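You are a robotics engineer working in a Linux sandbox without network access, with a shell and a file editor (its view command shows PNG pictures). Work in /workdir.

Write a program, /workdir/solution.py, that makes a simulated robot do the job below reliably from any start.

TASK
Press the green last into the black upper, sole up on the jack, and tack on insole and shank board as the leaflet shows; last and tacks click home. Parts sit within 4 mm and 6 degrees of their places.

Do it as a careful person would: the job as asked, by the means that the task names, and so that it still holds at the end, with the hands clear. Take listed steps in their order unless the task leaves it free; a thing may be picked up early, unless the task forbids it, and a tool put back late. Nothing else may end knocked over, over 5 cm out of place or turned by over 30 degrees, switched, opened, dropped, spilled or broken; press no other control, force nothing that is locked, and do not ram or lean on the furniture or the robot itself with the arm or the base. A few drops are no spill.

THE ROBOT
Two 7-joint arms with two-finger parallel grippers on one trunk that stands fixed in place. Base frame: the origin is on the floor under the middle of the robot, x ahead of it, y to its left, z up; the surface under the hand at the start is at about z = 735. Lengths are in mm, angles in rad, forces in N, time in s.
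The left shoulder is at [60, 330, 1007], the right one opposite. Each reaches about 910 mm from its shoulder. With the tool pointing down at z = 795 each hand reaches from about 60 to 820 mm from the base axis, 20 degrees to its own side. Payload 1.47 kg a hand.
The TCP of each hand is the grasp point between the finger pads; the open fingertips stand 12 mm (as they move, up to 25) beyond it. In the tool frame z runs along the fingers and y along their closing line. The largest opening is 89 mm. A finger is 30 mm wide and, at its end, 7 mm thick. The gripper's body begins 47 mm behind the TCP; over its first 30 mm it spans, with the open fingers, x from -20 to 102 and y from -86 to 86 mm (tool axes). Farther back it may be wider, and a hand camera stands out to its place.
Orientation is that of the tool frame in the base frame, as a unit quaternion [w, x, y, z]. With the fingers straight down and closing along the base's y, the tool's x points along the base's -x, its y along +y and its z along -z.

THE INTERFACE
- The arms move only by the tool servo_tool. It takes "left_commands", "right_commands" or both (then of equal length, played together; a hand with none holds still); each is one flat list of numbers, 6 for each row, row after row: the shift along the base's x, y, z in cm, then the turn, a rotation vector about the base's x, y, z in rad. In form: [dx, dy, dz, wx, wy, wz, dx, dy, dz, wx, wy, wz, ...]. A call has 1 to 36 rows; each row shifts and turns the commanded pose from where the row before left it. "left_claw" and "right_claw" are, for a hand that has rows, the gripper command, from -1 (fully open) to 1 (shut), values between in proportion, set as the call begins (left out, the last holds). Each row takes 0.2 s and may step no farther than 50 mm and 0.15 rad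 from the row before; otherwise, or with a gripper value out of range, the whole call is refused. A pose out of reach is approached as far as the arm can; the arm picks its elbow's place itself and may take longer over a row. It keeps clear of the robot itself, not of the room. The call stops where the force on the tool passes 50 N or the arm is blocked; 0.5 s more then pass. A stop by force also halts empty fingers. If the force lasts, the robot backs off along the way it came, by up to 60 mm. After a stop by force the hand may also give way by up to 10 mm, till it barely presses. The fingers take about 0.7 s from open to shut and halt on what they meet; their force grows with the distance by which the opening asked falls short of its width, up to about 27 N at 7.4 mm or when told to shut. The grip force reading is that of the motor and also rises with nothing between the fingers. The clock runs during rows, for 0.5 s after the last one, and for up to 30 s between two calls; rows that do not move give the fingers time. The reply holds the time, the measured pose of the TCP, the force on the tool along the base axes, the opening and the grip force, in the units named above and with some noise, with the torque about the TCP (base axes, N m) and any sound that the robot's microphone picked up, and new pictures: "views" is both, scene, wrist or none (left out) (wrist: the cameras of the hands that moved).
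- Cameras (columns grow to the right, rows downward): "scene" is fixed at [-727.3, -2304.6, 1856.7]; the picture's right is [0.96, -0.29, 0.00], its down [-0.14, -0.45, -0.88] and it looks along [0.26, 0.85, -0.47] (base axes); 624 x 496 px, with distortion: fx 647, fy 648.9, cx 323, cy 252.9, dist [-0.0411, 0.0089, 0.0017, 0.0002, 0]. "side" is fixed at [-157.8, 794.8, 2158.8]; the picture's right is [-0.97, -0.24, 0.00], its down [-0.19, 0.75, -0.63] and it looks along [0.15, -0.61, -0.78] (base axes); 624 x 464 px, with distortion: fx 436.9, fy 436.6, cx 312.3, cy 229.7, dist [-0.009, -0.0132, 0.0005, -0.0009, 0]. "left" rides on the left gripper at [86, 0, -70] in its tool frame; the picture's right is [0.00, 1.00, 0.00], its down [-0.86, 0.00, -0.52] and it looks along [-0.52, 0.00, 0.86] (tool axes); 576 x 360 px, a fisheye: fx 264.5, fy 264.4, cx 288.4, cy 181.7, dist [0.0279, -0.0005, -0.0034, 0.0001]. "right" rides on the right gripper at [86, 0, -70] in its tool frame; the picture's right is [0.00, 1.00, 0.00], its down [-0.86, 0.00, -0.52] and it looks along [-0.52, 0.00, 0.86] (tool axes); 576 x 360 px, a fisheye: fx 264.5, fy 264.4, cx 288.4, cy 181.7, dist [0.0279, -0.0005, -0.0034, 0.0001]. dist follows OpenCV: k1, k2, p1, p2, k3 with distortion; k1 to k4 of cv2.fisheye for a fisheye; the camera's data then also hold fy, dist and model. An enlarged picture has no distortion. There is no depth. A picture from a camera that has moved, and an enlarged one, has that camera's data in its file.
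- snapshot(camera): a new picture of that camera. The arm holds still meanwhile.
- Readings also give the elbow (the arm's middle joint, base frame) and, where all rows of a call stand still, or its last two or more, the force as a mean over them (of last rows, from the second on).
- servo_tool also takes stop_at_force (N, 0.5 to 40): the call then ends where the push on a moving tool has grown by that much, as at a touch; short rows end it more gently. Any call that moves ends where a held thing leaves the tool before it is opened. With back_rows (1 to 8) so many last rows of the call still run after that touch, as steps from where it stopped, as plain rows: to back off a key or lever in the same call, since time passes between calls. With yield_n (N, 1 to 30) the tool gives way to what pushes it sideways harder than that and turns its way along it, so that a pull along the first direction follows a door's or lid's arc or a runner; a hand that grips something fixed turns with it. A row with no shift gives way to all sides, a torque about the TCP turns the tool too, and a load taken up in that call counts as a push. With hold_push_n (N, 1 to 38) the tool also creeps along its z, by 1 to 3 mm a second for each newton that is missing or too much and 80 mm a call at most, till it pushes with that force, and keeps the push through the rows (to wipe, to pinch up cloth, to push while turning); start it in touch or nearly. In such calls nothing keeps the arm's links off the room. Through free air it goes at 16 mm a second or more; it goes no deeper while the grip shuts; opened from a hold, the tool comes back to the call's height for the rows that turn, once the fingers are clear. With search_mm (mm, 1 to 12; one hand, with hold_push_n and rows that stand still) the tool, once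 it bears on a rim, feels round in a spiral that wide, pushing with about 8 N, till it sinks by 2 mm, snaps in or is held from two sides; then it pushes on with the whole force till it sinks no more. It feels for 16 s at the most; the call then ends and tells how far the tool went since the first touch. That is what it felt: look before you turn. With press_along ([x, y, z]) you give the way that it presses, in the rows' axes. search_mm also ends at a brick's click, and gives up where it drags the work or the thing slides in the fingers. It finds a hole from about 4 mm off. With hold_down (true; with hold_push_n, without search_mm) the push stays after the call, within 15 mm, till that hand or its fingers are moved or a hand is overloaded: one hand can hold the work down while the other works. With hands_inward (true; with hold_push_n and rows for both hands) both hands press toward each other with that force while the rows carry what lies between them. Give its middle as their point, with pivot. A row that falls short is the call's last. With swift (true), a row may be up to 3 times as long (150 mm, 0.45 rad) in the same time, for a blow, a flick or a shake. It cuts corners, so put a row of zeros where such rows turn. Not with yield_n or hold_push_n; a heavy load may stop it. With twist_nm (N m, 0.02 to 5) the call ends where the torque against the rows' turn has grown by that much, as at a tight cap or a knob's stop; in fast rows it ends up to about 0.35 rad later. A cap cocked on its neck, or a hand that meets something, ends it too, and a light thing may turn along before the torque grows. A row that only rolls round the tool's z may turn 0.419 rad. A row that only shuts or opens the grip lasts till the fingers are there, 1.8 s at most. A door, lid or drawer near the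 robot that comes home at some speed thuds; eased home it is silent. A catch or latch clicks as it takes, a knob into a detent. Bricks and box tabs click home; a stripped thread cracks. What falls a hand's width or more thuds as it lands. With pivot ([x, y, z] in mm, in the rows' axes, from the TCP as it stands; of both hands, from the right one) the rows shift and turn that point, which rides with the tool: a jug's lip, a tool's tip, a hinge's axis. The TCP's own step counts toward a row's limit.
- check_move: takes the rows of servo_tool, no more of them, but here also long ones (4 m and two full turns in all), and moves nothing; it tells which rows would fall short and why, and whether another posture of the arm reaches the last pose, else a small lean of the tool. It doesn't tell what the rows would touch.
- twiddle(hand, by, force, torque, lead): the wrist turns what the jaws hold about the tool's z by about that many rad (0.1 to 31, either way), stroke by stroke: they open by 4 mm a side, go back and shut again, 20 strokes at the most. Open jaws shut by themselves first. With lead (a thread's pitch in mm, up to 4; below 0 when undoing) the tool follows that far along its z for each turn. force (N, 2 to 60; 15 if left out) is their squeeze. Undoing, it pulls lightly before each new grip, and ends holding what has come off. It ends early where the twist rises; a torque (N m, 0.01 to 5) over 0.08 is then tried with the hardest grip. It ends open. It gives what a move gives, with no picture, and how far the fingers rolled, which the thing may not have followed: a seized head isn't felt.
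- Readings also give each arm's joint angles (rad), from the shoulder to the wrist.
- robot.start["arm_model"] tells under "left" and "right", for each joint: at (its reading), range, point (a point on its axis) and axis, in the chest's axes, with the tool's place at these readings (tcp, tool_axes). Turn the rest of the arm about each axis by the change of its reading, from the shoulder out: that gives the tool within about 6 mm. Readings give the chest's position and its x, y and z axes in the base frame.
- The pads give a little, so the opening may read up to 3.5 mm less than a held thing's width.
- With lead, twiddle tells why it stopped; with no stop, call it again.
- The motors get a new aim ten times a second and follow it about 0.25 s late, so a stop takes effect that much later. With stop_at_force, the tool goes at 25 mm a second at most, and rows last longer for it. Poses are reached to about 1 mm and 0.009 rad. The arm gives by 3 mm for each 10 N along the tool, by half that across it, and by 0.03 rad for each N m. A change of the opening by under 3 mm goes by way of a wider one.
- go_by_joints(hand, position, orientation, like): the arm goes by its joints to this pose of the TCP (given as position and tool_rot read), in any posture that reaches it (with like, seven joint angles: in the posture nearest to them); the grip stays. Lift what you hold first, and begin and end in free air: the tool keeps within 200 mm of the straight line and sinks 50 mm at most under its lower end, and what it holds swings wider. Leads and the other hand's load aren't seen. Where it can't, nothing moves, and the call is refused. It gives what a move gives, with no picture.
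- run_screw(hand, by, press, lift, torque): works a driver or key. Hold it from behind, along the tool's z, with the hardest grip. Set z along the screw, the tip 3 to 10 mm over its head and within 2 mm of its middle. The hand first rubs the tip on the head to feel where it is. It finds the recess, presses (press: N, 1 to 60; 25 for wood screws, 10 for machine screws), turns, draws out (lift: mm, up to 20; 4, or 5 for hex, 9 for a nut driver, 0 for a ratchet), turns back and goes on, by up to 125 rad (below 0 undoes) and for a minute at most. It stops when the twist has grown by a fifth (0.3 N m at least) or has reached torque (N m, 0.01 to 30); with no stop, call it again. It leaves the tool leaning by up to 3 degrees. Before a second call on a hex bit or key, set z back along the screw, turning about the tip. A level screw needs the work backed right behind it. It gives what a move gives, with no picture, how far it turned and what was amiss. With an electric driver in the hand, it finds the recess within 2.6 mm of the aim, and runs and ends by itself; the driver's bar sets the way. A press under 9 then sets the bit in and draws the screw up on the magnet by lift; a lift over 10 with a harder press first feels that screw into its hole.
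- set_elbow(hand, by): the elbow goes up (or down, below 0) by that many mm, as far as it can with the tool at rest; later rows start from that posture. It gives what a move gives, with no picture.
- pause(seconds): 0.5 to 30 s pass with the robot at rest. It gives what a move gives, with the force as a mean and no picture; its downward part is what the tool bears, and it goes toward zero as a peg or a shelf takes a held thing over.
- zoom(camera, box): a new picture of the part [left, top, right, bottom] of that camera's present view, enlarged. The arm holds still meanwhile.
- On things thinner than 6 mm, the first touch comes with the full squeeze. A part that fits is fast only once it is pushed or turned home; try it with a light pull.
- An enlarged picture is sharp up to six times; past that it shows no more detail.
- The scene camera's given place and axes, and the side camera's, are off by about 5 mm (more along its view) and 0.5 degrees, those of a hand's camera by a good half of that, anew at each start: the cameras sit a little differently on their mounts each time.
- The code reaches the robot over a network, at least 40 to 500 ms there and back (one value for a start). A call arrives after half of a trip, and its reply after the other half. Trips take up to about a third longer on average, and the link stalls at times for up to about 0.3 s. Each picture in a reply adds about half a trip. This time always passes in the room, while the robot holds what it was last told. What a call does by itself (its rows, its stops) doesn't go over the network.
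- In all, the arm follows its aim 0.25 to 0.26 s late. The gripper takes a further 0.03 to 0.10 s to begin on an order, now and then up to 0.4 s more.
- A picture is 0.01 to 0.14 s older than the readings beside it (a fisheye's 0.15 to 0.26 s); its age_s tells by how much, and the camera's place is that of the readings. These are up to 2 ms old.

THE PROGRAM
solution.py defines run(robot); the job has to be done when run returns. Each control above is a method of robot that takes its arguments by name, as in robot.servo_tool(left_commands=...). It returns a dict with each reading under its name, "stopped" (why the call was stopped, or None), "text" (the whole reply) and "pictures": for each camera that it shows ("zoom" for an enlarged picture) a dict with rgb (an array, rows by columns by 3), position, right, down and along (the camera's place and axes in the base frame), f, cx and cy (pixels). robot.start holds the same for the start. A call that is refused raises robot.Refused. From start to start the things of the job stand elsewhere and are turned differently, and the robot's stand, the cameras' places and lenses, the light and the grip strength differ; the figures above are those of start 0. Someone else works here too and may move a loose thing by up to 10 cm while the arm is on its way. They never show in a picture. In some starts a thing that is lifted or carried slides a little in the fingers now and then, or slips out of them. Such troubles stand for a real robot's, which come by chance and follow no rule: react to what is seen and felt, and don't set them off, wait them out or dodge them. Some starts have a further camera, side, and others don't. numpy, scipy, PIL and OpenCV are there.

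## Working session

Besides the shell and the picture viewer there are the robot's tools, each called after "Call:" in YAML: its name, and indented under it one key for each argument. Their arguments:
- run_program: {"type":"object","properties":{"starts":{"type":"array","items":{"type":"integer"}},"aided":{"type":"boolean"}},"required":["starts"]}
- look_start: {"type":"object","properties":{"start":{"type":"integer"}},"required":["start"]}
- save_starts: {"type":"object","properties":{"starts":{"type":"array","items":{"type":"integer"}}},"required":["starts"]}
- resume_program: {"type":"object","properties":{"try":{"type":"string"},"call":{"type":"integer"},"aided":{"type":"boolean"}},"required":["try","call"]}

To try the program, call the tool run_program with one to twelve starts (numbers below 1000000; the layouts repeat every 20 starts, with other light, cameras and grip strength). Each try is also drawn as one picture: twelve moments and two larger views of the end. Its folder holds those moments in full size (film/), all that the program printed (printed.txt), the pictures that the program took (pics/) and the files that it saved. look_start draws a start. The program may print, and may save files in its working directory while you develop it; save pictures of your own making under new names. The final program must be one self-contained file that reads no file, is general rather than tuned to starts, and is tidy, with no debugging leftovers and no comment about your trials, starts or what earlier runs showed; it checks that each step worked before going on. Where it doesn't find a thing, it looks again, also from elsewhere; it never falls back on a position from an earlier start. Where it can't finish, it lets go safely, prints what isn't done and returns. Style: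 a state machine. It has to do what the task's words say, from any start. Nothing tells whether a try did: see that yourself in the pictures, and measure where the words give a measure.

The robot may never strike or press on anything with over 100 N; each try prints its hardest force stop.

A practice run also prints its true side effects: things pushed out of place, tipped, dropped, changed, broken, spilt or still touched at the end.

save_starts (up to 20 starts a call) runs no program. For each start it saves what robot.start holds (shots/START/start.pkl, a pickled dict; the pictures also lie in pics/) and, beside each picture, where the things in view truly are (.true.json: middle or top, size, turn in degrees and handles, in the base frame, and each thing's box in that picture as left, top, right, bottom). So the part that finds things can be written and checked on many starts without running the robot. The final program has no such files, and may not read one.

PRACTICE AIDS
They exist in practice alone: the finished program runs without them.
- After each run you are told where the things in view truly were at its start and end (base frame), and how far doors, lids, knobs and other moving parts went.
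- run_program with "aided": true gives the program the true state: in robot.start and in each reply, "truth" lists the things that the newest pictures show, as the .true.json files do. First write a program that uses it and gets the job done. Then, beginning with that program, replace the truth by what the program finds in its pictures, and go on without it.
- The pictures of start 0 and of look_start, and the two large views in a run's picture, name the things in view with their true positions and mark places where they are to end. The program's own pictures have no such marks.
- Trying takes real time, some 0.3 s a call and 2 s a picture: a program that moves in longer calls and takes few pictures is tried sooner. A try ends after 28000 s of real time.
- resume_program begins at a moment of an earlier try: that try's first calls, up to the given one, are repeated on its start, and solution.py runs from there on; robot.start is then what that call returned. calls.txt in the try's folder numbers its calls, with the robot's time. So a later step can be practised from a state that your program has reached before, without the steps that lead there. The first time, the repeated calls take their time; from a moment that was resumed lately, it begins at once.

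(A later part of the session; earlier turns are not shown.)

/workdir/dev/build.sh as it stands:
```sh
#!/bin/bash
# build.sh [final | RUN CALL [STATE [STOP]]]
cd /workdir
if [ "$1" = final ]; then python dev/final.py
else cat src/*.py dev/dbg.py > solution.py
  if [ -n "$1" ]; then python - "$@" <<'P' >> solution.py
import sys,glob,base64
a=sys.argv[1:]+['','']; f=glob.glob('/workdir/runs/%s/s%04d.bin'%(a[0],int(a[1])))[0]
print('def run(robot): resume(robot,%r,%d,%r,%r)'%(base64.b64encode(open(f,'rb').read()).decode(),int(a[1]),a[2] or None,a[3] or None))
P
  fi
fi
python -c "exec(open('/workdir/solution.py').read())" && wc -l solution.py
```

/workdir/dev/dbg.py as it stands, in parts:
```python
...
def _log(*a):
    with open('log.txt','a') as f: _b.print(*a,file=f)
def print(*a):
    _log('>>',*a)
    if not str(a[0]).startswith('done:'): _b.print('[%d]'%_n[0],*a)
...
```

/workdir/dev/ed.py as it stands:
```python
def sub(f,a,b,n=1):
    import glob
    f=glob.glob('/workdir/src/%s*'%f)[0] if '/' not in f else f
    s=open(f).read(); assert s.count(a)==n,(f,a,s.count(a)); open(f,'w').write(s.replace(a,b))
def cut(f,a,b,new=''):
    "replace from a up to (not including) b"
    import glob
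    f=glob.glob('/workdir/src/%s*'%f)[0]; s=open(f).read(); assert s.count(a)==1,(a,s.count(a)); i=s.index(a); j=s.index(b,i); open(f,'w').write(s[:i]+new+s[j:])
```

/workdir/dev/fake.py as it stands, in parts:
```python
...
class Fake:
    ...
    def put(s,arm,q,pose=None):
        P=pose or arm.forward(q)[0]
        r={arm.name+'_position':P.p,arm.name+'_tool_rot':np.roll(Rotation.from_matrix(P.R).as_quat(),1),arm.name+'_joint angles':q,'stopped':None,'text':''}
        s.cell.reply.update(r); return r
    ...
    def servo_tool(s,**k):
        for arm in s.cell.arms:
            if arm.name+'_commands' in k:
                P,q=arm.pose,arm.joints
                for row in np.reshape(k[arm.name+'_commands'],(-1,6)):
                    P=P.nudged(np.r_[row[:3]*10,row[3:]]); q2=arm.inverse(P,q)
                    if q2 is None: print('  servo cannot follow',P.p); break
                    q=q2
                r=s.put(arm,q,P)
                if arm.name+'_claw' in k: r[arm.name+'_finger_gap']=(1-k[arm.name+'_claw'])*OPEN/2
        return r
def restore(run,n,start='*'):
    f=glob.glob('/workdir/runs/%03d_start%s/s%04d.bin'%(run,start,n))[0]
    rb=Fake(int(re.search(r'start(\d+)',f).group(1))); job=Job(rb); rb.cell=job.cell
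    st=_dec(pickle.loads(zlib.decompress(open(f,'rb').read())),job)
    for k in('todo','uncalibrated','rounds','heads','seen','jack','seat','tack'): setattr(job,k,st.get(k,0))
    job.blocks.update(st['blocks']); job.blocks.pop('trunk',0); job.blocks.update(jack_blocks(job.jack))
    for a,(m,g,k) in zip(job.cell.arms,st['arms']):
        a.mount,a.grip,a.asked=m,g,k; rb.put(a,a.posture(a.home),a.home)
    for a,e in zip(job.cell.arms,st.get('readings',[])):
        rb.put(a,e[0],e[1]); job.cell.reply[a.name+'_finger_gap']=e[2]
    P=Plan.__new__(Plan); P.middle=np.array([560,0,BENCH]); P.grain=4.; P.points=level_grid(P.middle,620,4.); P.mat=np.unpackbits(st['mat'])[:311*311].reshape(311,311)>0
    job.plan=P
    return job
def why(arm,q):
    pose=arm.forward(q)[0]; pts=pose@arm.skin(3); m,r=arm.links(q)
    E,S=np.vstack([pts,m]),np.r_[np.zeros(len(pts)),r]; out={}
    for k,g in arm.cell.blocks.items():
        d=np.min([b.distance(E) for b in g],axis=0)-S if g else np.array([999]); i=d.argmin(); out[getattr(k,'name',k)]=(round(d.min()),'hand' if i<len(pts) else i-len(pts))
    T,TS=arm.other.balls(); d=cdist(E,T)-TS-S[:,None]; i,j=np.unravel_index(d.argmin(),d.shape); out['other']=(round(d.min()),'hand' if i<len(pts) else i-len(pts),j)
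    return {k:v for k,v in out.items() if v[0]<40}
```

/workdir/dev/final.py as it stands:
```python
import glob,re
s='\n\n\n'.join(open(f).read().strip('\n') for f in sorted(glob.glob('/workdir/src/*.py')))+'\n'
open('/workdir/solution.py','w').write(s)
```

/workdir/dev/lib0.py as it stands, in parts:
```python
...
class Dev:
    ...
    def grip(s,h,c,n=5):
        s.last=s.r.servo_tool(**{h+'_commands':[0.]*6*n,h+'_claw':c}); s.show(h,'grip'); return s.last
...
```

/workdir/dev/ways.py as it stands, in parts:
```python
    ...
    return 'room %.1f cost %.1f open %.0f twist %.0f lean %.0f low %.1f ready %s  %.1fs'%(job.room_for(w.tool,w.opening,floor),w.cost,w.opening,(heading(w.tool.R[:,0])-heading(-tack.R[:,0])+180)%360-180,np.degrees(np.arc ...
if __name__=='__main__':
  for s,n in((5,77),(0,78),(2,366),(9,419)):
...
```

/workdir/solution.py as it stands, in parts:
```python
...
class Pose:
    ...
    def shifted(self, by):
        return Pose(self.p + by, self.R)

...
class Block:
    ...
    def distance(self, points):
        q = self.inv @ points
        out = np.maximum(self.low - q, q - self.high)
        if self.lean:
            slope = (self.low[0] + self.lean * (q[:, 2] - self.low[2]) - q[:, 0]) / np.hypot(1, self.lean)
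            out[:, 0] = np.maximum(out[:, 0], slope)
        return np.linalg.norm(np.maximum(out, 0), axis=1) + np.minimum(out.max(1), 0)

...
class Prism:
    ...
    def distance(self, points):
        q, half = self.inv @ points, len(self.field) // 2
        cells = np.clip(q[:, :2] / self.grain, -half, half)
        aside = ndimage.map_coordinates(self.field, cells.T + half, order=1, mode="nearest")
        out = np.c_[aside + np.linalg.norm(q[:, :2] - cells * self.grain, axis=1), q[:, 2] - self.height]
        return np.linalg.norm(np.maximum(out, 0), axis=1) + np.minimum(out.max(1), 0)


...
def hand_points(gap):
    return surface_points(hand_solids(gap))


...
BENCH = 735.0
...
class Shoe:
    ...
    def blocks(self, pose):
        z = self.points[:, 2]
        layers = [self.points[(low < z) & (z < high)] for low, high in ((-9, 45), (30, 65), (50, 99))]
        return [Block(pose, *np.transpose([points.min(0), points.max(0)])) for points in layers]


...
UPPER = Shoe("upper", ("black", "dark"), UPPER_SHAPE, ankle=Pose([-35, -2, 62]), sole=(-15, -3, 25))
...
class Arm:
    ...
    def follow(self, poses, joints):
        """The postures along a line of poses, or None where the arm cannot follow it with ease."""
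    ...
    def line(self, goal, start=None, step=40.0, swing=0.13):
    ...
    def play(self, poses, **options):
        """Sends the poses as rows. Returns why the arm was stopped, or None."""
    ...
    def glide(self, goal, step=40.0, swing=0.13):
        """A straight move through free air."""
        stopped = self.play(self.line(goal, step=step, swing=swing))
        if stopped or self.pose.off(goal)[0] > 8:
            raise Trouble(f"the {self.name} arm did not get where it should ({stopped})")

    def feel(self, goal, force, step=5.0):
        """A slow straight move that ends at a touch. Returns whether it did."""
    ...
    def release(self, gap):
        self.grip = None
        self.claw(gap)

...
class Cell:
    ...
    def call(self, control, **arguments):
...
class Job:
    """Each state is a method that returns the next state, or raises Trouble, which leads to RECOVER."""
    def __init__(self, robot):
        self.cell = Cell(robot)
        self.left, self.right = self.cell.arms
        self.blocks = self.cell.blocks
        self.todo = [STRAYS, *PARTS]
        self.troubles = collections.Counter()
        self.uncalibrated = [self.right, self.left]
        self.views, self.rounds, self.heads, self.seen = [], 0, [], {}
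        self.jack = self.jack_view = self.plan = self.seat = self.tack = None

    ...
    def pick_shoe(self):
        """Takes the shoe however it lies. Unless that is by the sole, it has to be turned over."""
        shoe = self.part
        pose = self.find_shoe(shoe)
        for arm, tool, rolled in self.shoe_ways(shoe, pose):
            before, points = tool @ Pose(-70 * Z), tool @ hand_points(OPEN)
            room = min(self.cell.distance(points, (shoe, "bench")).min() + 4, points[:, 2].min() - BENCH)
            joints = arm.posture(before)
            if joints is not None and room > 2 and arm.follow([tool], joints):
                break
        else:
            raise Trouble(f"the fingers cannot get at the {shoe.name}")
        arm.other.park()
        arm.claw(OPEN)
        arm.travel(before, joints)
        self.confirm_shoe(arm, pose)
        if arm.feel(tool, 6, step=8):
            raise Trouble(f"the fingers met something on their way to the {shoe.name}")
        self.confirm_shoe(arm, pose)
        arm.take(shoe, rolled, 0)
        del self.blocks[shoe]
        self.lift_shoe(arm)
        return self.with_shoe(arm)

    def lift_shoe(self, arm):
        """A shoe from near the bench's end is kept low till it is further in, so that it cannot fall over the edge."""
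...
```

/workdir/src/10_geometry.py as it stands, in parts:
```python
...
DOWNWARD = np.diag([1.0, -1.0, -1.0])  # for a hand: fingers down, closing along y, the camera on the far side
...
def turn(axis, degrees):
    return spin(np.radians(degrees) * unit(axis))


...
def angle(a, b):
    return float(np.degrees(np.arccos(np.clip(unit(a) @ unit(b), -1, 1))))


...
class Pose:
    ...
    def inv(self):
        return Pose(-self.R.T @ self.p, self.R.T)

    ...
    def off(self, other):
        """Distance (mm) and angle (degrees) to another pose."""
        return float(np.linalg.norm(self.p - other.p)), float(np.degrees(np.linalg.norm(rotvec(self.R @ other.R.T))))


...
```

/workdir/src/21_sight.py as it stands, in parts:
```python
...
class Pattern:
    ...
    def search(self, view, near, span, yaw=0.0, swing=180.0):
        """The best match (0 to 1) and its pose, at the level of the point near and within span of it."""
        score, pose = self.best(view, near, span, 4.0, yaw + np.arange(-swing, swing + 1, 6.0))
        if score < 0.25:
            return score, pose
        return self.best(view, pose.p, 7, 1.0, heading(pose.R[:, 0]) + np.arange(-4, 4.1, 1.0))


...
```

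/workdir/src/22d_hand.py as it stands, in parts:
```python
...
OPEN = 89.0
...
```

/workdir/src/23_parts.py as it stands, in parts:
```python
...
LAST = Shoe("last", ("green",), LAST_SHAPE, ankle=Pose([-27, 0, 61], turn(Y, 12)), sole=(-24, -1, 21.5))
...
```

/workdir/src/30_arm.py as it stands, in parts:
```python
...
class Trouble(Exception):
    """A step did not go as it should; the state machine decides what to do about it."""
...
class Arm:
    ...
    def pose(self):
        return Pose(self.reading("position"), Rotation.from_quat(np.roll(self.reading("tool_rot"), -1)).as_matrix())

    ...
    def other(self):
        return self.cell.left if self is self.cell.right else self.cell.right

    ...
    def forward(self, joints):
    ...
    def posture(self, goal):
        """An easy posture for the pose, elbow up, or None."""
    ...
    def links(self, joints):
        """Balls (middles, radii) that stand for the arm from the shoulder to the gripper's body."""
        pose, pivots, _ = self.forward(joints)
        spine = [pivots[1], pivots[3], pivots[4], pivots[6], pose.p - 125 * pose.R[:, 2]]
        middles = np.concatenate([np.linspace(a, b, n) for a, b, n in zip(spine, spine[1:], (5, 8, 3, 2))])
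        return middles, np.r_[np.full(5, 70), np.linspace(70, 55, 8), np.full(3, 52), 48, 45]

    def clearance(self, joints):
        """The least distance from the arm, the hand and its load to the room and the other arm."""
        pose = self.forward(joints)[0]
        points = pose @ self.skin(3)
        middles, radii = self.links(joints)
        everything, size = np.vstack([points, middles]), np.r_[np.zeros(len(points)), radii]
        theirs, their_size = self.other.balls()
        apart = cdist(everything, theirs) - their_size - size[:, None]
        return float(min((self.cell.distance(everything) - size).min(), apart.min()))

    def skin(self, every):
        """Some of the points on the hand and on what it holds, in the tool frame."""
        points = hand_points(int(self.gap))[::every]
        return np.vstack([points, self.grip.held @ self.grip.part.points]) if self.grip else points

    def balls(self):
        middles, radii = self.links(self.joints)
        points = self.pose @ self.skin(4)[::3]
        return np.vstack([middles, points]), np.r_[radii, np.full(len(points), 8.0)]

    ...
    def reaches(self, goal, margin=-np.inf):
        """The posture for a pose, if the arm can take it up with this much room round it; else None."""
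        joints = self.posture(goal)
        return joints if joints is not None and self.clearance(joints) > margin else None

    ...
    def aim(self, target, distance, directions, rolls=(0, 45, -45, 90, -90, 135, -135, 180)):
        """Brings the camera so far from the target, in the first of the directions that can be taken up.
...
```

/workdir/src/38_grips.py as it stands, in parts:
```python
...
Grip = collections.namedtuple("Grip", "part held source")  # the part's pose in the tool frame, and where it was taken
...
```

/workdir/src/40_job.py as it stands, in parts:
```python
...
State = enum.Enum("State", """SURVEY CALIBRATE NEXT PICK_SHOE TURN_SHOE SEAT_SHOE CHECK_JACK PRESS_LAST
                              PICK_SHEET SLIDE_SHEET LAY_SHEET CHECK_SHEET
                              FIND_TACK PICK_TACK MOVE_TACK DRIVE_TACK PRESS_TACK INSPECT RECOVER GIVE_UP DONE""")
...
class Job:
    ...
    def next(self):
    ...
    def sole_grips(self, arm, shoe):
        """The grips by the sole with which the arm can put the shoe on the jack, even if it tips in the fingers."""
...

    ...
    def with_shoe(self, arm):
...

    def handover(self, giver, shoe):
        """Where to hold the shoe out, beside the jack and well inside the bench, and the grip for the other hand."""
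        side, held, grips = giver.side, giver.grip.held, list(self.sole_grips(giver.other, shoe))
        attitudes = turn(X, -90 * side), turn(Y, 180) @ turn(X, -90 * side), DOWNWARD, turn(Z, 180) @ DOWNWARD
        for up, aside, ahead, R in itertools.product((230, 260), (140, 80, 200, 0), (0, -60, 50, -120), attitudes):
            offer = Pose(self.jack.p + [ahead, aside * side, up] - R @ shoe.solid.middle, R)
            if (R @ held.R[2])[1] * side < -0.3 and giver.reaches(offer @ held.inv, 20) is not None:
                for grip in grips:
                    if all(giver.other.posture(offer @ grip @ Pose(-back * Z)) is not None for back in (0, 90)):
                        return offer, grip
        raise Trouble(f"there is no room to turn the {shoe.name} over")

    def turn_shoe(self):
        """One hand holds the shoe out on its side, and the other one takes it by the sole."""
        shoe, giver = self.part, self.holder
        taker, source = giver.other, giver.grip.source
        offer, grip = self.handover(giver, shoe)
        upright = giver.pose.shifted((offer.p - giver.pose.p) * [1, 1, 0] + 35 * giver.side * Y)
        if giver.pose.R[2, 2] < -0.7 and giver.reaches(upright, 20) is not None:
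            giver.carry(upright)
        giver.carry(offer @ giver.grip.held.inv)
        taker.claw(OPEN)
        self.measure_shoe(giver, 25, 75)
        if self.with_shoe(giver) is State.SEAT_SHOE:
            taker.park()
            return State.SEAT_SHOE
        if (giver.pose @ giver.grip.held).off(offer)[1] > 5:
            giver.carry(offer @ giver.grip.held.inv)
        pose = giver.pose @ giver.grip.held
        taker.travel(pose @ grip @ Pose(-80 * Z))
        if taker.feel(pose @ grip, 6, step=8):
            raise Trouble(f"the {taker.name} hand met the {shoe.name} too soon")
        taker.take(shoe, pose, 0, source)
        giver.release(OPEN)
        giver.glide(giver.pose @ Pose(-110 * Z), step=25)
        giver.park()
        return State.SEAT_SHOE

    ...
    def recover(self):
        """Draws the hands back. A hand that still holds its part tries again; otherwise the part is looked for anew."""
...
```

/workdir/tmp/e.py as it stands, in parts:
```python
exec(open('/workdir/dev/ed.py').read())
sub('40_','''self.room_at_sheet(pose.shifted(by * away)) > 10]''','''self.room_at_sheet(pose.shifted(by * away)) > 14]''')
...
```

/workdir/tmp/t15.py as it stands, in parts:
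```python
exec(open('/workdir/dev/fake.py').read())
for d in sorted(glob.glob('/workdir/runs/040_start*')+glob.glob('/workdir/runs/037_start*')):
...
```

View /workdir/tmp/m.png

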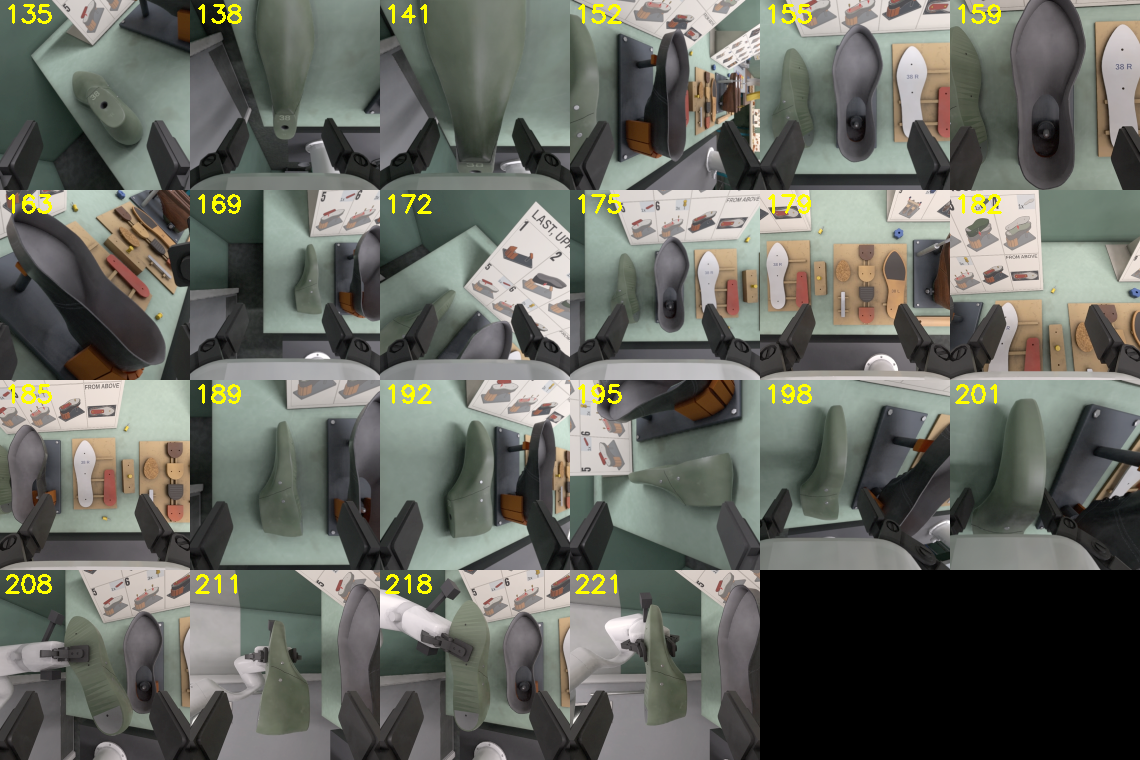

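View /workdir/runs/045_start408/film.png

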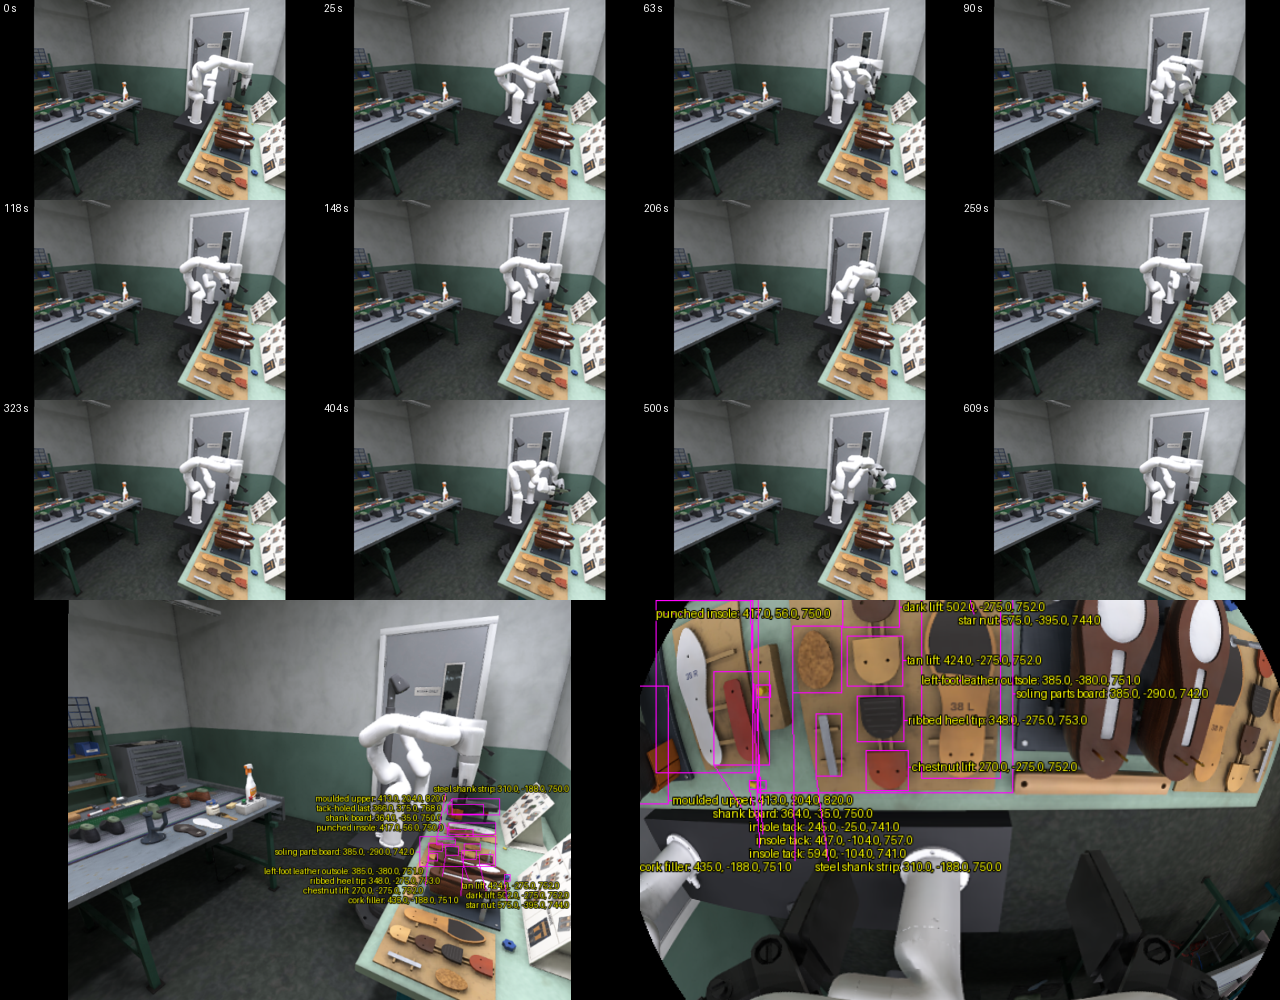

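```bash
cd /workdir && nproc && cat dev/base.py | head -30 && ls dev && cat > dev/turns.py <<'P'
exec(open('/workdir/dev/fake.py').read())
import multiprocessing as mp, time
def snaps():
    out={}
    for f in sorted(glob.glob('/workdir/runs/0[34]*/log.txt')):
        st=int(re.search(r'start(\d+)',f).group(1)); run=int(f.split('/')[3][:3])
        m=re.search(r'^(\d+) t\d+ TURN_SHOE last',open(f).read(),re.M)
        if m and glob.glob(f[:-7]+'s%04d.bin'%int(m.group(1))): out[st%20]=(run,int(m.group(1)),st)
    return out
def one(a):
    (run,n,st),gi,swing,side,tr=a
    job=restore(run,n,st); rb=job.cell.robot; giver=getattr(job,side); taker=giver.other
    for h in job.cell.arms: h.grip=None; rb.put(h,h.posture(h.home),h.home); job.cell.reply[h.name+'_finger_gap']=OPEN; h.asked=OPEN
    held=Pose(R=turn(Y,swing))@LAST.other_grips[gi].inv
    tool=Pose(job.jack.p+[0,150*giver.side,195],DOWNWARD); q=giver.posture(tool)
    if q is None: return a,'skip',0
    rb.put(giver,q,tool); giver.grip=Grip(LAST,held,tool@held); giver.asked=0; job.cell.reply[side+'_finger_gap']=30 if gi%3==0 else 55
    job.troubles[LAST]=tr
    job.measure_shoe=lambda arm,*tilts:[arm.other.aim(arm.pose@arm.grip.held@LAST.solid.middle,300,d) or fail('no view') for d in map(arm.other.beside,tilts)]
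    def fail(s): raise Trouble(s)
    def take(part,pose,gap,source=None): taker.grip=Grip(part,taker.pose.inv@pose,pose); taker.asked=0; job.cell.reply[taker.name+'_finger_gap']=55
    taker.take=take
    t=time.time(); errs=[]
    for k in range(4):
        try:
            if job.with_shoe(job.holder) is State.TURN_SHOE: job.turn_shoe()
            return a,'ok%d'%k+(' '+errs[0] if errs else ''),time.time()-t
        except Trouble as e:
            errs.append(str(e)[:60])
            try: job.recover()
            except Trouble as e: errs.append('R:'+str(e)[:40])
    return a,'FAIL '+errs[-1],time.time()-t
if __name__=='__main__':
    S=snaps(); J={}
    for k,v in S.items(): J[tuple(np.round(restore(*v).jack.p[:2]/50).astype(int)*50)]=v
    print(sorted((int(a),int(b),v[2]%20) for (a,b),v in J.items()))
    pick=[v for v in J.values() if len(sys.argv)<2 or str(v[2]%20) in sys.argv[1].split(',')]
    cases=[(v,gi,sw,'left',1) for v in pick for gi in range(6) for sw in(-30,0,30)]
    with mp.Pool() as p: R=p.map(one,cases,1)
    print(collections.Counter(r[1][:4] for r in R),'time',np.percentile([r[2] for r in R],[50,90,100]).round(1))
    for r in R:
        if r[1]!='ok0': print(r[0][0][2]%20,r[0][1:],r[1],round(r[2]))
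P
time OMP_NUM_THREADS=1 OPENBLAS_NUM_THREADS=1 timeout 400 python dev/turns.py 8,0 | grep -v "servo cannot"
```

```text
2
import pickle,glob,json,sys
import numpy as np
np.set_printoptions(precision=2,suppress=True,linewidth=200)
for _f in sorted(glob.glob('/workdir/src/*.py')): exec(compile(open(_f).read(),_f,'exec'))
def load(f): return pickle.load(open(f,'rb'))
def mount6(c): return Pose(c[:3],spin(c[3:6]))
def grid(ims,cols,sc=1,out='/workdir/tmp/m.png'):
    ims=[cv2.resize(i,None,fx=sc,fy=sc,interpolation=cv2.INTER_AREA if sc<1 else cv2.INTER_CUBIC) for i in ims]
    H=max(i.shape[0] for i in ims);W=max(i.shape[1] for i in ims)
    ims=[cv2.copyMakeBorder(i,0,H-i.shape[0],0,W-i.shape[1],0) for i in ims]
    while len(ims)%cols: ims.append(np.zeros_like(ims[0]))
    cv2.imwrite(out,np.vstack([np.hstack(ims[i:i+cols]) for i in range(0,len(ims),cols)])[...,::-1])
def gam(rgb,g=.7): return (255*(rgb/255.)**g).astype(np.uint8)
def dots(im,uv,col=(255,0,0),r=1):
    for u in np.asarray(uv).reshape(-1,2):
        if np.abs(u).max()<1e4: cv2.circle(im,(int(round(u[0]*16)),int(round(u[1]*16))),int(r*16),col,-1,cv2.LINE_AA,4)
def qR(q): return Rotation.from_quat([q[1],q[2],q[3],q[0]]).as_matrix()
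def tool(c,h): return Pose(c[h+'_position'],qR(c[h+'_tool_rot']))
def lv(run,n):
    f=glob.glob('/workdir/runs/%03d_*/v%04d.pkl'%(run,n))[0] if isinstance(run,int) else run
    d=load(f); v=View.__new__(View); v.__dict__.update(d); v.tones=None; v.mat=d.get('mat'); v.rgb=cv2.imdecode(d['rgb'],1); v.given=Pose(*d['given']); v.pose=Pose(*d['pose']); v.hands=[Pose(*v.tools[v.arm][:2])@k for k in in_the_way(v.tools[v.arm][2])] if len(v.hands)==16 else v.hands; return v
def lvs(run,start='*',tag=None):
    V=[lv(f,0) for f in sorted(glob.glob('/workdir/runs/%03d_start%s/v[0-9][0-9][0-9][0-9].pkl'%(run,start)))]
    for a in('left','right'):
        W=[v for v in V if v.arm==a and v.mat is None]
        m=mat_tones(W[:3]) if W else None
        for v in W: v.mat=m
    return [v for v in V if tag is None or v.tag==tag]
def lab(im,t): im=np.ascontiguousarray(im); cv2.putText(im,str(t),(4,22),0,.8,(255,255,0),2); return im
def ps(P): return '%s r%s'%(P.p.round(1),np.degrees(rotvec(P.R)).round(1))
base.py
build.sh
dbg.py
drops.py
e1.py
e10.py
e11.py
e12.py
e13.py
e2.py
e3.py
e4.py
e5.py
e6.py
e7.py
e8.py
e9.py
ed.py
fake.py
final.py
flip.py
geo.py
kin.py
lib0.py
mkshapes.py
model.py
mont.py
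p.sh
pv.py
sheetdrops.py
sheets.py
sum.py
swing.py
t_cast.py
t_cast2.py
t_cast3.py
t_jack.py
t_loose.py
t_loose2.py
t_paint.py
vs.py
ways.py
[(400, 50, 12), (400, 100, 19), (400, 150, 2), (400, 200, 8), (450, 0, 14), (450, 50, 15), (450, 100, 10), (450, 150, 9), (450, 200, 7), (500, 150, 5), (550, 0, 3), (550, 50, 18), (650, 100, 0)]
Counter({'ok0': 19, 'ok1 ': 9, 'FAIL': 8}) time [ 1.9  9.8 15.6]
8 (2, -30, 'left', 1) ok1 the left arm has no way to [ 360.  380. 1060.] 2
8 (2, 0, 'left', 1) ok1 the left arm has no way to [ 360.  380. 1060.] 2
8 (2, 30, 'left', 1) ok1 the left arm has no way to [ 360.  380. 1060.] 2
8 (4, 30, 'left', 1) FAIL the right arm has no way to [ 284.  284. 1083.] 8
8 (5, -30, 'left', 1) FAIL the right arm has no way to [ 339.  286. 1078.] 7
8 (5, 0, 'left', 1) ok1 the left arm has no way to [ 360.  380. 1060.] 2
8 (5, 30, 'left', 1) ok1 the left arm has no way to [ 360.  380. 1060.] 2
0 (0, 30, 'left', 1) ok1 the left arm did not get where it should (None) 1
0 (1, -30, 'left', 1) FAIL there is no room to turn the last over 8
0 (1, 0, 'left', 1) FAIL there is no room to turn the last over 12
0 (1, 30, 'left', 1) FAIL there is no room to turn the last over 12
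0 (2, 30, 'left', 1) ok1 the left arm did not get where it should (None) 1
0 (3, -30, 'left', 1) ok1 the left arm did not get where it should (None) 1
0 (4, -30, 'left', 1) FAIL there is no room to turn the last over 16
0 (4, 0, 'left', 1) FAIL there is no room to turn the last over 11
0 (4, 30, 'left', 1) FAIL there is no room to turn the last over 8
0 (5, -30, 'left', 1) ok1 the left arm did not get where it should (None) 2
real	1m5.613s
user	2m5.719s
sys	0m0.297s
```

```bash
cd /workdir && cat > dev/t_turn.py <<'P'
src=open('/workdir/dev/turns.py').read(); exec(src[:src.index("if __name__")])
S=snaps()
_t=Arm.travel
def tv(self,goal,joints=None):
    try: _t(self,goal,joints)
    except Trouble:
        q=self.posture(goal) if joints is None else joints
        print('   travel',self.name,goal.p,'q',q,'goal',q is not None and why(self,q),'here',why(self,self.joints),'other q',self.other.joints); raise
Arm.travel=tv
_f=Arm.feel
def fl(self,goal,*a,**k):
    b=why(self,self.joints); r=_f(self,goal,*a,**k); g=self.other.grip; self.other.grip=None; print('   feel before',b,'at',why(self,self.joints)); self.other.grip=g; return r
Arm.feel=fl
for c in [(8,0,0),(8,0,-30),(8,0,30),(8,1,0),(8,1,30),(8,1,-30),(8,2,0),(8,4,0),(8,4,30),(8,5,-30),(8,5,0)]:
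    print(c); print(one((S[c[0]],c[1],c[2],'left',1))[1])
P
python dev/t_turn.py 2>&1 | cut -c1-260 | uniq
```

```text
(8, 0, 0)
   feel before {'shoe': (27, 'hand')} at {'shoe': (30, 'hand'), 'other': (28, 'hand', np.int64(83))}
ok0
(8, 0, -30)
   feel before {'shoe': (27, 'hand')} at {'shoe': (30, 'hand'), 'other': (26, 'hand', np.int64(69))}
ok0
(8, 0, 30)
   feel before {'shoe': (27, 'hand')} at {'shoe': (30, 'hand'), 'other': (33, 'hand', np.int64(83))}
ok0
(8, 1, 0)
   feel before {'other': (30, 'hand', np.int64(2))} at {'other': (-1, 'hand', np.int64(40))}
ok0
(8, 1, 30)
   feel before {} at {'other': (17, 'hand', np.int64(40))}
ok0
(8, 1, -30)
   feel before {'other': (5, 'hand', np.int64(2))} at {'other': (-5, 'hand', np.int64(90))}
ok0
(8, 2, 0)
   feel before {'other': (3, np.int64(15), np.int64(6))} at {'other': (16, 'hand', np.int64(44))}
   travel left [ 360.    379.53 1060.  ] q [-0.08 -0.6  -0.06  2.31 -0.04  1.43 -0.12] goal {'other': (-11, 'hand', np.int64(17))} here {} other q [ 1.14  0.69  0.15  1.04 -0.51  1.31  1.36]
   travel left [ 360.    379.53 1060.  ] q [-0.08 -0.6  -0.06  2.31 -0.04  1.43 -0.12] goal {'other': (-13, np.int64(15), np.int64(141))} here {'other': (34, np.int64(4), np.int64(15))} other q [ 1.16  0.71  0.15  0.89 -0.5   1.43  1.31]
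ok1 the left arm has no way to [ 360.  380. 1060.]
(8, 4, 0)
   feel before {'other': (32, 'hand', np.int64(114))} at {'other': (0, 'hand', np.int64(125))}
ok0
(8, 4, 30)
   travel right [ 284.34  283.9  1083.19] q [ 1.2   0.7   0.27  0.75 -0.43  1.65 -1.78] goal {'other': (-27, np.int64(15), np.int64(6))} here {} other q [ 0.27  0.26 -0.84  2.35  0.61  2.2  -1.4 ]
   travel right [ 284.34  283.9  1083.19] q [ 1.2   0.7   0.27  0.75 -0.43  1.65 -1.78] goal {'other': (-28, np.int64(15), np.int64(6))} here {} other q [ 0.28  0.26 -0.85  2.35  0.61  2.2  -1.41]
   travel right [ 284.34  283.9  1083.19] q [ 1.2   0.7   0.27  0.75 -0.43  1.65 -1.78] goal {'other': (-29, np.int64(15), np.int64(6))} here {} other q [ 0.28  0.27 -0.86  2.35  0.61  2.2  -1.41]
   travel right [ 284.34  283.9  1083.19] q [ 1.2   0.7   0.27  0.75 -0.43  1.65 -1.78] goal {'other': (-30, np.int64(15), np.int64(6))} here {} other q [ 0.29  0.27 -0.86  2.35  0.61  2.2  -1.41]
FAIL the right arm has no way to [ 284.  284. 1083.]
(8, 5, -30)
   travel right [ 338.64  286.34 1077.95] q [ 1.21  0.7   0.15  0.81 -0.51  1.53  1.32] goal {'other': (-26, np.int64(15), np.int64(4))} here {} other q [-0.17  0.59 -0.3   1.76  0.87  2.28  2.02]
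   travel right [ 338.64  286.34 1077.95] q [ 1.21  0.7   0.15  0.81 -0.51  1.53  1.32] goal {'other': (-26, np.int64(15), np.int64(4))} here {} other q [-0.17  0.59 -0.3   1.77  0.87  2.28  2.02]
FAIL the right arm has no way to [ 339.  286. 1078.]
(8, 5, 0)
   feel before {'other': (22, 'hand', np.int64(6))} at {'other': (15, 'hand', np.int64(153))}
   travel left [ 360.    379.53 1060.  ] q [-0.08 -0.6  -0.06  2.31 -0.04  1.43 -0.12] goal {'other': (-11, 'hand', np.int64(17))} here {} other q [ 1.14  0.69  0.15  1.04 -0.51  1.31  1.36]
   travel left [ 360.    379.53 1060.  ] q [-0.08 -0.6  -0.06  2.31 -0.04  1.43 -0.12] goal {'other': (-13, np.int64(15), np.int64(141))} here {} other q [ 1.16  0.71  0.15  0.89 -0.5   1.43  1.31]
ok1 the left arm has no way to [ 360.  380. 1060.]
```

```bash
cd /workdir && cat dev/drops.py && python - <<'P'
exec(open('dev/ed.py').read())
sub('30','''    def clearance(self, joints):
        """The least distance from the arm, the hand and its load to the room and the other arm."""
''','''    def clearance(self, joints, opposite=None):
        """The least distance from the arm, its hand and load to the room and the other arm, as it is or will be."""
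''')
sub('30','self.other.balls()','self.other.balls(self.other.joints if opposite is None else opposite)')
sub('30','''    def balls(self):
        middles, radii = self.links(self.joints)
        points = self.pose @ self.skin(4)[::3]
''','''    def balls(self, joints):
        middles, radii = self.links(joints)
        points = self.forward(joints)[0] @ self.skin(4)[::3]
''')
cut('40','    def handover(self','    def turn_shoe(self','''    def handovers(self, giver, shoe):
        """Where the shoe can be held out, beside the jack and well inside the bench, with a grip for the other hand."""
        side, held, taker = giver.side, giver.grip.held, giver.other
        grips, parked = list(self.sole_grips(taker, shoe)), giver.posture(giver.home)
        attitudes = [turn(X, roll * side) @ turn(Z, yaw) @ DOWNWARD for roll in (90, 0, 40) for yaw in (0, 180)]
        attitudes = [R for R in attitudes if (R @ held.R[2])[1] * side < -0.3]

        def has_room(tool, opposite):
            joints = taker.posture(tool)
            return joints is not None and taker.clearance(joints, opposite) > 8

        for up, aside, ahead, R in itertools.product((230, 260), (140, 80, 200, 0), (0, -60, 50, -120), attitudes):
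            offer = Pose(self.jack.p + [ahead, aside * side, up] - R @ shoe.solid.middle, R)
            offering = giver.reaches(offer @ held.inv, 20)
            for grip in [] if offering is None else grips:
                if has_room(offer @ grip, parked) and has_room(offer @ grip @ Pose(-90 * Z), offering):
                    yield offer, grip
                    break

''')
sub('40','''        """One hand holds the shoe out on its side, and the other one takes it by the sole."""
''','''        """One hand holds the shoe out, and the other one takes it by the sole; after troubles, at another place."""
''')
sub('40','''        offer, grip = self.handover(giver, shoe)
''','''        handovers = list(itertools.islice(self.handovers(giver, shoe), max(1, self.troubles[shoe] - 2)))
        if not handovers:
            raise Trouble(f"there is no room to turn the {shoe.name} over")
        offer, grip = handovers[-1]
''')
P
sed -i 's/arm.other.balls()/arm.other.balls(arm.other.joints)/' dev/fake.py
python - <<'P'
exec(open('/workdir/dev/base.py').read())
for side in (1,-1):
    print(np.allclose(turn(X,90*side)@DOWNWARD,turn(X,-90*side)), np.allclose(turn(X,90*side)@turn(Z,180)@DOWNWARD,turn(Y,180)@turn(X,-90*side)))
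P
python - <<'P'
s=open('/workdir/dev/turns.py').read()
s=s.replace("    t=time.time(); errs=[]\n","    t=time.time(); errs=[]\n    H=next(job.handovers(giver,LAST),None); info=' off%s roll%.0f'%(np.round(H[0]@LAST.solid.middle-job.jack.p).astype(int),angle(H[0].R[:,2],-Z)) if H else ''\n")
s=s.replace("return a,'ok%d'%k+(' '+errs[0] if errs else ''),time.time()-t","return a,'ok%d'%k+(' '+' / '.join(errs) if errs else ''),time.time()-t,info").replace("errs[-1],time.time()-t","errs[-1],time.time()-t,info").replace("'skip',0","'skip',0,''")
s=s.replace("if r[1]!='ok0': print(r[0][0][2]%20,r[0][1:],r[1],round(r[2]))","if r[1]!='ok0' or r[0][2]==0 and r[3] not in(' off[  0 140 230] roll90',' off[  0 140 230] roll0'): print(r[0][0][2]%20,r[0][1:3],r[1],round(r[2]),r[3])")
open('/workdir/dev/turns.py','w').write(s)
P
time OMP_NUM_THREADS=1 OPENBLAS_NUM_THREADS=1 timeout 560 python dev/turns.py | grep -v "servo cannot"
```

```text
# ---- practice drops
_play=Arm.play; _plan=None; _rng=None
def _dropping(self,poses,**o):
    global _plan,_rng
    job=_job[0]
    if self.grip and _plan is None:
        _rng=np.random.default_rng(int(abs(self.cell.robot.start['left_position'][0])*10)+SEED); _plan=[] if job.jack.p[0]>600 and SPARE0 else choose_drops(_rng)
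        _log('practice drops',_plan)
    hit=[d for d in _plan or [] if self.grip and d[0]==self.grip.part.name and d[1]==_tag[0] and len(poses)>d[3]]
    if not hit or o: return _play(self,poses,**o)
    _plan.remove(hit[0]); k=max(1,int(hit[0][2]*len(poses)))
    _play(self,poses[:k])
    rows=[np.r_[(b.p-a.p)/10,rotvec(b.R@a.R.T)]*.5 for a,b in zip(poses[k-1:],poses[k:k+2])]+[np.zeros(6)]*5
    self.cell.call('servo_tool',**{self.name+'_commands':np.ravel(rows).tolist(),self.name+'_claw':-1})
    self.cell.call('pause',seconds=1)
    self.cell.call('servo_tool',**{self.name+'_commands':[0.]*6,self.name+'_claw':1-2*self.asked/OPEN})
    job.troubles[job.part]-=.9
    return 'practice drop at %s'%self.pose.p.round()
Arm.play=_dropping
True True
True True
[(400, 50, 12), (400, 100, 19), (400, 150, 2), (400, 200, 8), (450, 0, 14), (450, 50, 15), (450, 100, 10), (450, 150, 9), (450, 200, 7), (500, 150, 5), (550, 0, 3), (550, 50, 18), (650, 100, 0)]
Counter({'ok0': 221, 'ok1 ': 12, 'ok3 ': 1}) time [1.1 2.1 7.2]
18 (0, 30) ok1 the left arm did not get where it should (None) 1  off[  0 140 230] roll90
18 (1, 0) ok0 1  off[  0 140 230] roll40
18 (2, 30) ok1 the left arm did not get where it should (None) 1  off[  0 140 230] roll0
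18 (3, -30) ok1 the left arm did not get where it should (None) 1  off[  0 140 230] roll90
18 (4, 0) ok0 1  off[  0 140 230] roll40
18 (5, -30) ok1 the left arm did not get where it should (None) 1  off[  0 140 230] roll0
3 (0, 30) ok1 the left arm did not get where it should (None) 1  off[  0 140 230] roll90
3 (3, -30) ok1 the left arm did not get where it should (None) 1  off[  0 140 230] roll90
2 (1, 0) ok0 1  off[  0 140 230] roll40
2 (2, 0) ok0 1  off[  0 140 230] roll40
2 (4, 0) ok0 1  off[  0 140 230] roll40
2 (5, 0) ok0 1  off[  0 140 230] roll40
8 (1, 0) ok0 1  off[  0 140 230] roll40
8 (2, 0) ok0 2  off[  0  80 230] roll40
8 (4, 0) ok0 4  off[  0  80 230] roll40
8 (5, 0) ok0 3  off[-120  140  230] roll40
9 (1, 0) ok0 1  off[  0 140 230] roll40
9 (2, 0) ok0 1  off[  0 140 230] roll40
9 (4, 0) ok0 1  off[  0 140 230] roll40
9 (5, 0) ok0 2  off[-60 140 230] roll40
5 (0, 30) ok1 the left arm did not get where it should (None) 1  off[  0 140 230] roll90
5 (1, 0) ok0 1  off[  0 140 230] roll40
5 (2, 0) ok0 1  off[  0 140 230] roll40
5 (3, -30) ok1 the left arm did not get where it should (None) 1  off[  0 140 230] roll90
5 (4, 0) ok0 1  off[  0 140 230] roll40
5 (5, 0) ok0 2  off[ 50 140 230] roll40
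19 (2, 30) ok3 the right arm has no way to [ 321.  247. 1068.] / the right arm has no way to [ 321.  247. 1068.] / the right arm has no way to [ 321.  247. 1068.] 3  off[  0 140 230] roll0
7 (1, 0) ok0 2  off[  0 140 230] roll40
7 (2, 0) ok0 2  off[  0  80 230] roll40
7 (4, 0) ok0 2  off[  0  80 230] roll40
7 (5, 0) ok0 2  off[  0  80 230] roll40
10 (1, 0) ok0 1  off[  0 140 230] roll40
10 (4, 0) ok0 1  off[  0 140 230] roll40
10 (5, 0) ok0 1  off[  0 140 230] roll40
0 (0, 30) ok1 the left arm did not get where it should (None) 1  off[-60 140 230] roll90
0 (1, 0) ok0 6  off[-120    0  230] roll40
0 (2, 0) ok0 1  off[  0 140 230] roll40
0 (2, 30) ok1 the left arm did not get where it should (None) 1  off[-60 140 230] roll0
0 (3, -30) ok1 the left arm did not get where it should (None) 1  off[-60 140 230] roll90
0 (4, 0) ok0 5  off[-120    0  230] roll40
0 (5, -30) ok1 the left arm did not get where it should (None) 1  off[-60 140 230] roll0
0 (5, 0) ok0 1  off[  0 140 230] roll40
real	2m38.364s
user	5m10.885s
sys	0m0.455s
```

```bash
cd /workdir && python - <<'P'
exec(open('dev/ed.py').read())
sub('40','''        handovers = list(itertools.islice(self.handovers(giver, shoe), max(1, self.troubles[shoe] - 2)))
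''','''        self.offers += 1
        handovers = list(itertools.islice(self.handovers(giver, shoe), self.offers))
''')
sub('40','''takes it by the sole; after troubles, at another place."""''','''takes it by the sole; at another place if that has failed."""''')
sub('40','''        self.views, self.rounds, self.heads, self.seen = [], 0, [], {}
''','''        self.views, self.heads, self.seen = [], [], {}
        self.rounds = self.offers = 0
''')
sub('40','''        del self.blocks[shoe]
        self.lift_shoe(arm)
''','''        del self.blocks[shoe]
        self.offers = 0
        self.lift_shoe(arm)
''')
P
cat > dev/t_turn.py <<'P'
src=open('/workdir/dev/turns.py').read(); exec(src[:src.index("if __name__")])
S=snaps()
_g=Arm.glide
def gl(self,goal,*a,**k):
    q=self.joints;p=self.pose.p
    try: _g(self,goal,*a,**k)
    except Trouble: print('glide',self.name,p,goal.p,q,self.joints,self.low,self.high); raise
Arm.glide=gl
for c in [(18,0,30),(18,2,30),(0,0,30),(19,2,30)]:
    print(c); print(one((S[c[0]],c[1],c[2],'left',1))[1:])
P
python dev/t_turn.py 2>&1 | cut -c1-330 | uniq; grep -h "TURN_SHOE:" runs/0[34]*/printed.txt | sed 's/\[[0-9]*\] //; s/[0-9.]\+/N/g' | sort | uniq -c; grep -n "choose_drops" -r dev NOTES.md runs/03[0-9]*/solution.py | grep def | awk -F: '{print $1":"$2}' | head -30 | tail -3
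```

```text
(18, 0, 30)
  servo cannot follow [585.67 278.73 965.22]
glide left [526.79 213.33 965.22] [600.39 295.08 965.22] [-0.33  0.97  0.28  1.2   0.84  2.2  -0.71] [-0.34  1.32  0.32  0.59  0.89  2.4  -0.46] [-3.05 -2.02 -3.05 -0.05 -3.05 -1.66 -3.05] [3.05 2.06 3.05 3.16 3.05 3.11 3.05]
('ok1 the left arm did not get where it should (None)', 1.192624807357788, ' off[  0 140 230] roll90')
(18, 2, 30)
  servo cannot follow [621.79 285.86 976.1 ]
glide left [577.79 209.65 976.1 ] [632.79 304.91 976.1 ] [-0.36  0.97  0.27  1.18  0.98  2.07 -0.62] [-0.39  1.24  0.29  0.7   1.    2.24 -0.44] [-3.05 -2.02 -3.05 -0.05 -3.05 -1.66 -3.05] [3.05 2.06 3.05 3.16 3.05 3.11 3.05]
  servo cannot follow [624.19 290.02 976.1 ]
('ok1 the left arm did not get where it should (None)', 1.5701818466186523, ' off[  0 140 230] roll0')
(0, 0, 30)
  servo cannot follow [581.51 279.37 965.22]
glide left [566.79 263.02 965.22] [640.39 344.77 965.22] [-0.37  1.27  0.38  0.68  0.82  2.37 -0.49] [-0.36  1.35  0.4   0.55  0.84  2.4  -0.43] [-3.05 -2.02 -3.05 -0.05 -3.05 -1.66 -3.05] [3.05 2.06 3.05 3.16 3.05 3.11 3.05]
  servo cannot follow [585.52 283.83 965.22]
('ok1 the left arm did not get where it should (None)', 1.4324166774749756, ' off[-60 140 230] roll90')
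(19, 2, 30)
('ok1 the right arm has no way to [ 321.  247. 1068.]', 1.9060192108154297, ' off[  0 140 230] roll0')
      1 TURN_SHOE: the left arm was stopped on its way (practice drop at [N N N])
     13 TURN_SHOE: the left arm was stopped on its way (stopped in row N (left hand): the held thing left the tool; the commanded pose is now the measured one)
     11 TURN_SHOE: the right arm has no way to [ N  N N]
      2 TURN_SHOE: the right arm was stopped on its way (stopped (left hand): the held thing left the tool; the commanded pose is now the measured one)
runs/030_start8/solution.py:2211
runs/030_start9/solution.py:2196
runs/030_start9/solution.py:2211
```

```bash
cd /workdir && python - <<'P'
exec(open('dev/ed.py').read())
sub('40','''            offering = giver.reaches(offer @ held.inv, 20)
            for grip in [] if offering is None else grips:
''','''            offering = giver.reaches(offer @ held.inv, 20)
            if offering is None or not giver.follow([offer @ held.inv @ Pose(-110 * Z)], offering):
                continue
            for grip in grips:
''')
P
sed -n 2208,2230p runs/030_start9/solution.py; (OMP_NUM_THREADS=1 OPENBLAS_NUM_THREADS=1 timeout 300 python dev/turns.py 0,18,8 | grep -v "servo cannot")
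```

```text
Arm.play=_dropping
SEED=2; SPARE0=False
def _shoes(): return round(_job[0].jack.p[1]/50)%2==0
def choose_drops(r):
    if _shoes(): return [(n,str(r.choice(['TURN_SHOE','SEAT_SHOE'],p=p)),float(r.uniform(.3,1)),10) for n,p in(('upper',[.2,.8]),('last',[.4,.6]))]
    return [(n,'LAY_SHEET',float(r.uniform(.1,1)),4) for n in('insole','shank board')]
_ps=Job.pick_sheet
Job.pick_sheet=lambda self: State.DONE if _shoes() else _ps(self)
_ft=Job.find_tack
Job.find_tack=lambda self: _ft(self) if self.part is STRAYS else State.DONE
PATIENCE=2
[(400, 50, 12), (400, 100, 19), (400, 150, 2), (400, 200, 8), (450, 0, 14), (450, 50, 15), (450, 100, 10), (450, 150, 9), (450, 200, 7), (500, 150, 5), (550, 0, 3), (550, 50, 18), (650, 100, 0)]
Counter({'ok0': 54}) time [1.4 3.7 7.4]
18 (1, 0) ok0 1  off[  0 140 230] roll40
18 (4, 0) ok0 1  off[  0 140 230] roll40
8 (1, 0) ok0 2  off[  0 140 230] roll40
8 (2, 0) ok0 4  off[  0  80 230] roll40
8 (4, 0) ok0 3  off[  0  80 230] roll40
8 (5, 0) ok0 2  off[-120  140  230] roll40
0 (1, 0) ok0 5  off[-120    0  230] roll40
0 (2, 0) ok0 1  off[  0 140 230] roll40
0 (4, 0) ok0 7  off[-120    0  230] roll40
0 (5, 0) ok0 1  off[  0 140 230] roll40
```

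```bash
cd /workdir && cat > dev/topple.py <<'P'

# ---- practice: lay each shoe on its side once
_ls=Job.lift_shoe; _toppled=set()
def _topple(self,arm):
    _ls(self,arm)
    if self.part in _toppled: return
    _toppled.add(self.part)
    s=(1 if int(abs(self.cell.robot.start['left_position'][0])*10)%2 else -1)*(1 if self.part is UPPER else -1)
    for roll,z,y in itertools.product((55,45),(82,95,110),(190,215,230) if s>0 else (200,)):
        goal=Pose([arm.pose.p[0],self.jack.p[1]+y,BENCH+z],turn(X,s*roll)@arm.pose.R)
        pts=goal@hand_points(89)
        if arm.posture(goal) is not None and self.cell.distance(pts,['bench']).min()>12: break
    else: return _log('no topple')
    arm.glide(goal.shifted(70*Z),step=20,swing=.08); arm.feel(goal,4,step=8)
    arm.release(OPEN); self.cell.call('pause',seconds=1); arm.play(arm.line((arm.pose@Pose(-30*Z)).shifted(70*Z),step=20))
    raise Trouble('practice topple %d'%s)
Job.lift_shoe=_topple
_ho=Job.handovers
def _hol(self,giver,shoe):
    for o,g in _ho(self,giver,shoe):
        print('offer',shoe.name,np.round(o@shoe.solid.middle-self.jack.p),'roll %.0f'%angle(o.R[:,2],-Z)); yield o,g
Job.handovers=_hol
Job.pick_sheet=lambda self: State.DONE
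PATIENCE=5
P
dev/build.sh && cat dev/topple.py >> solution.py && python -c "exec(open('/workdir/solution.py').read())"
```

```text
2368 solution.py
```

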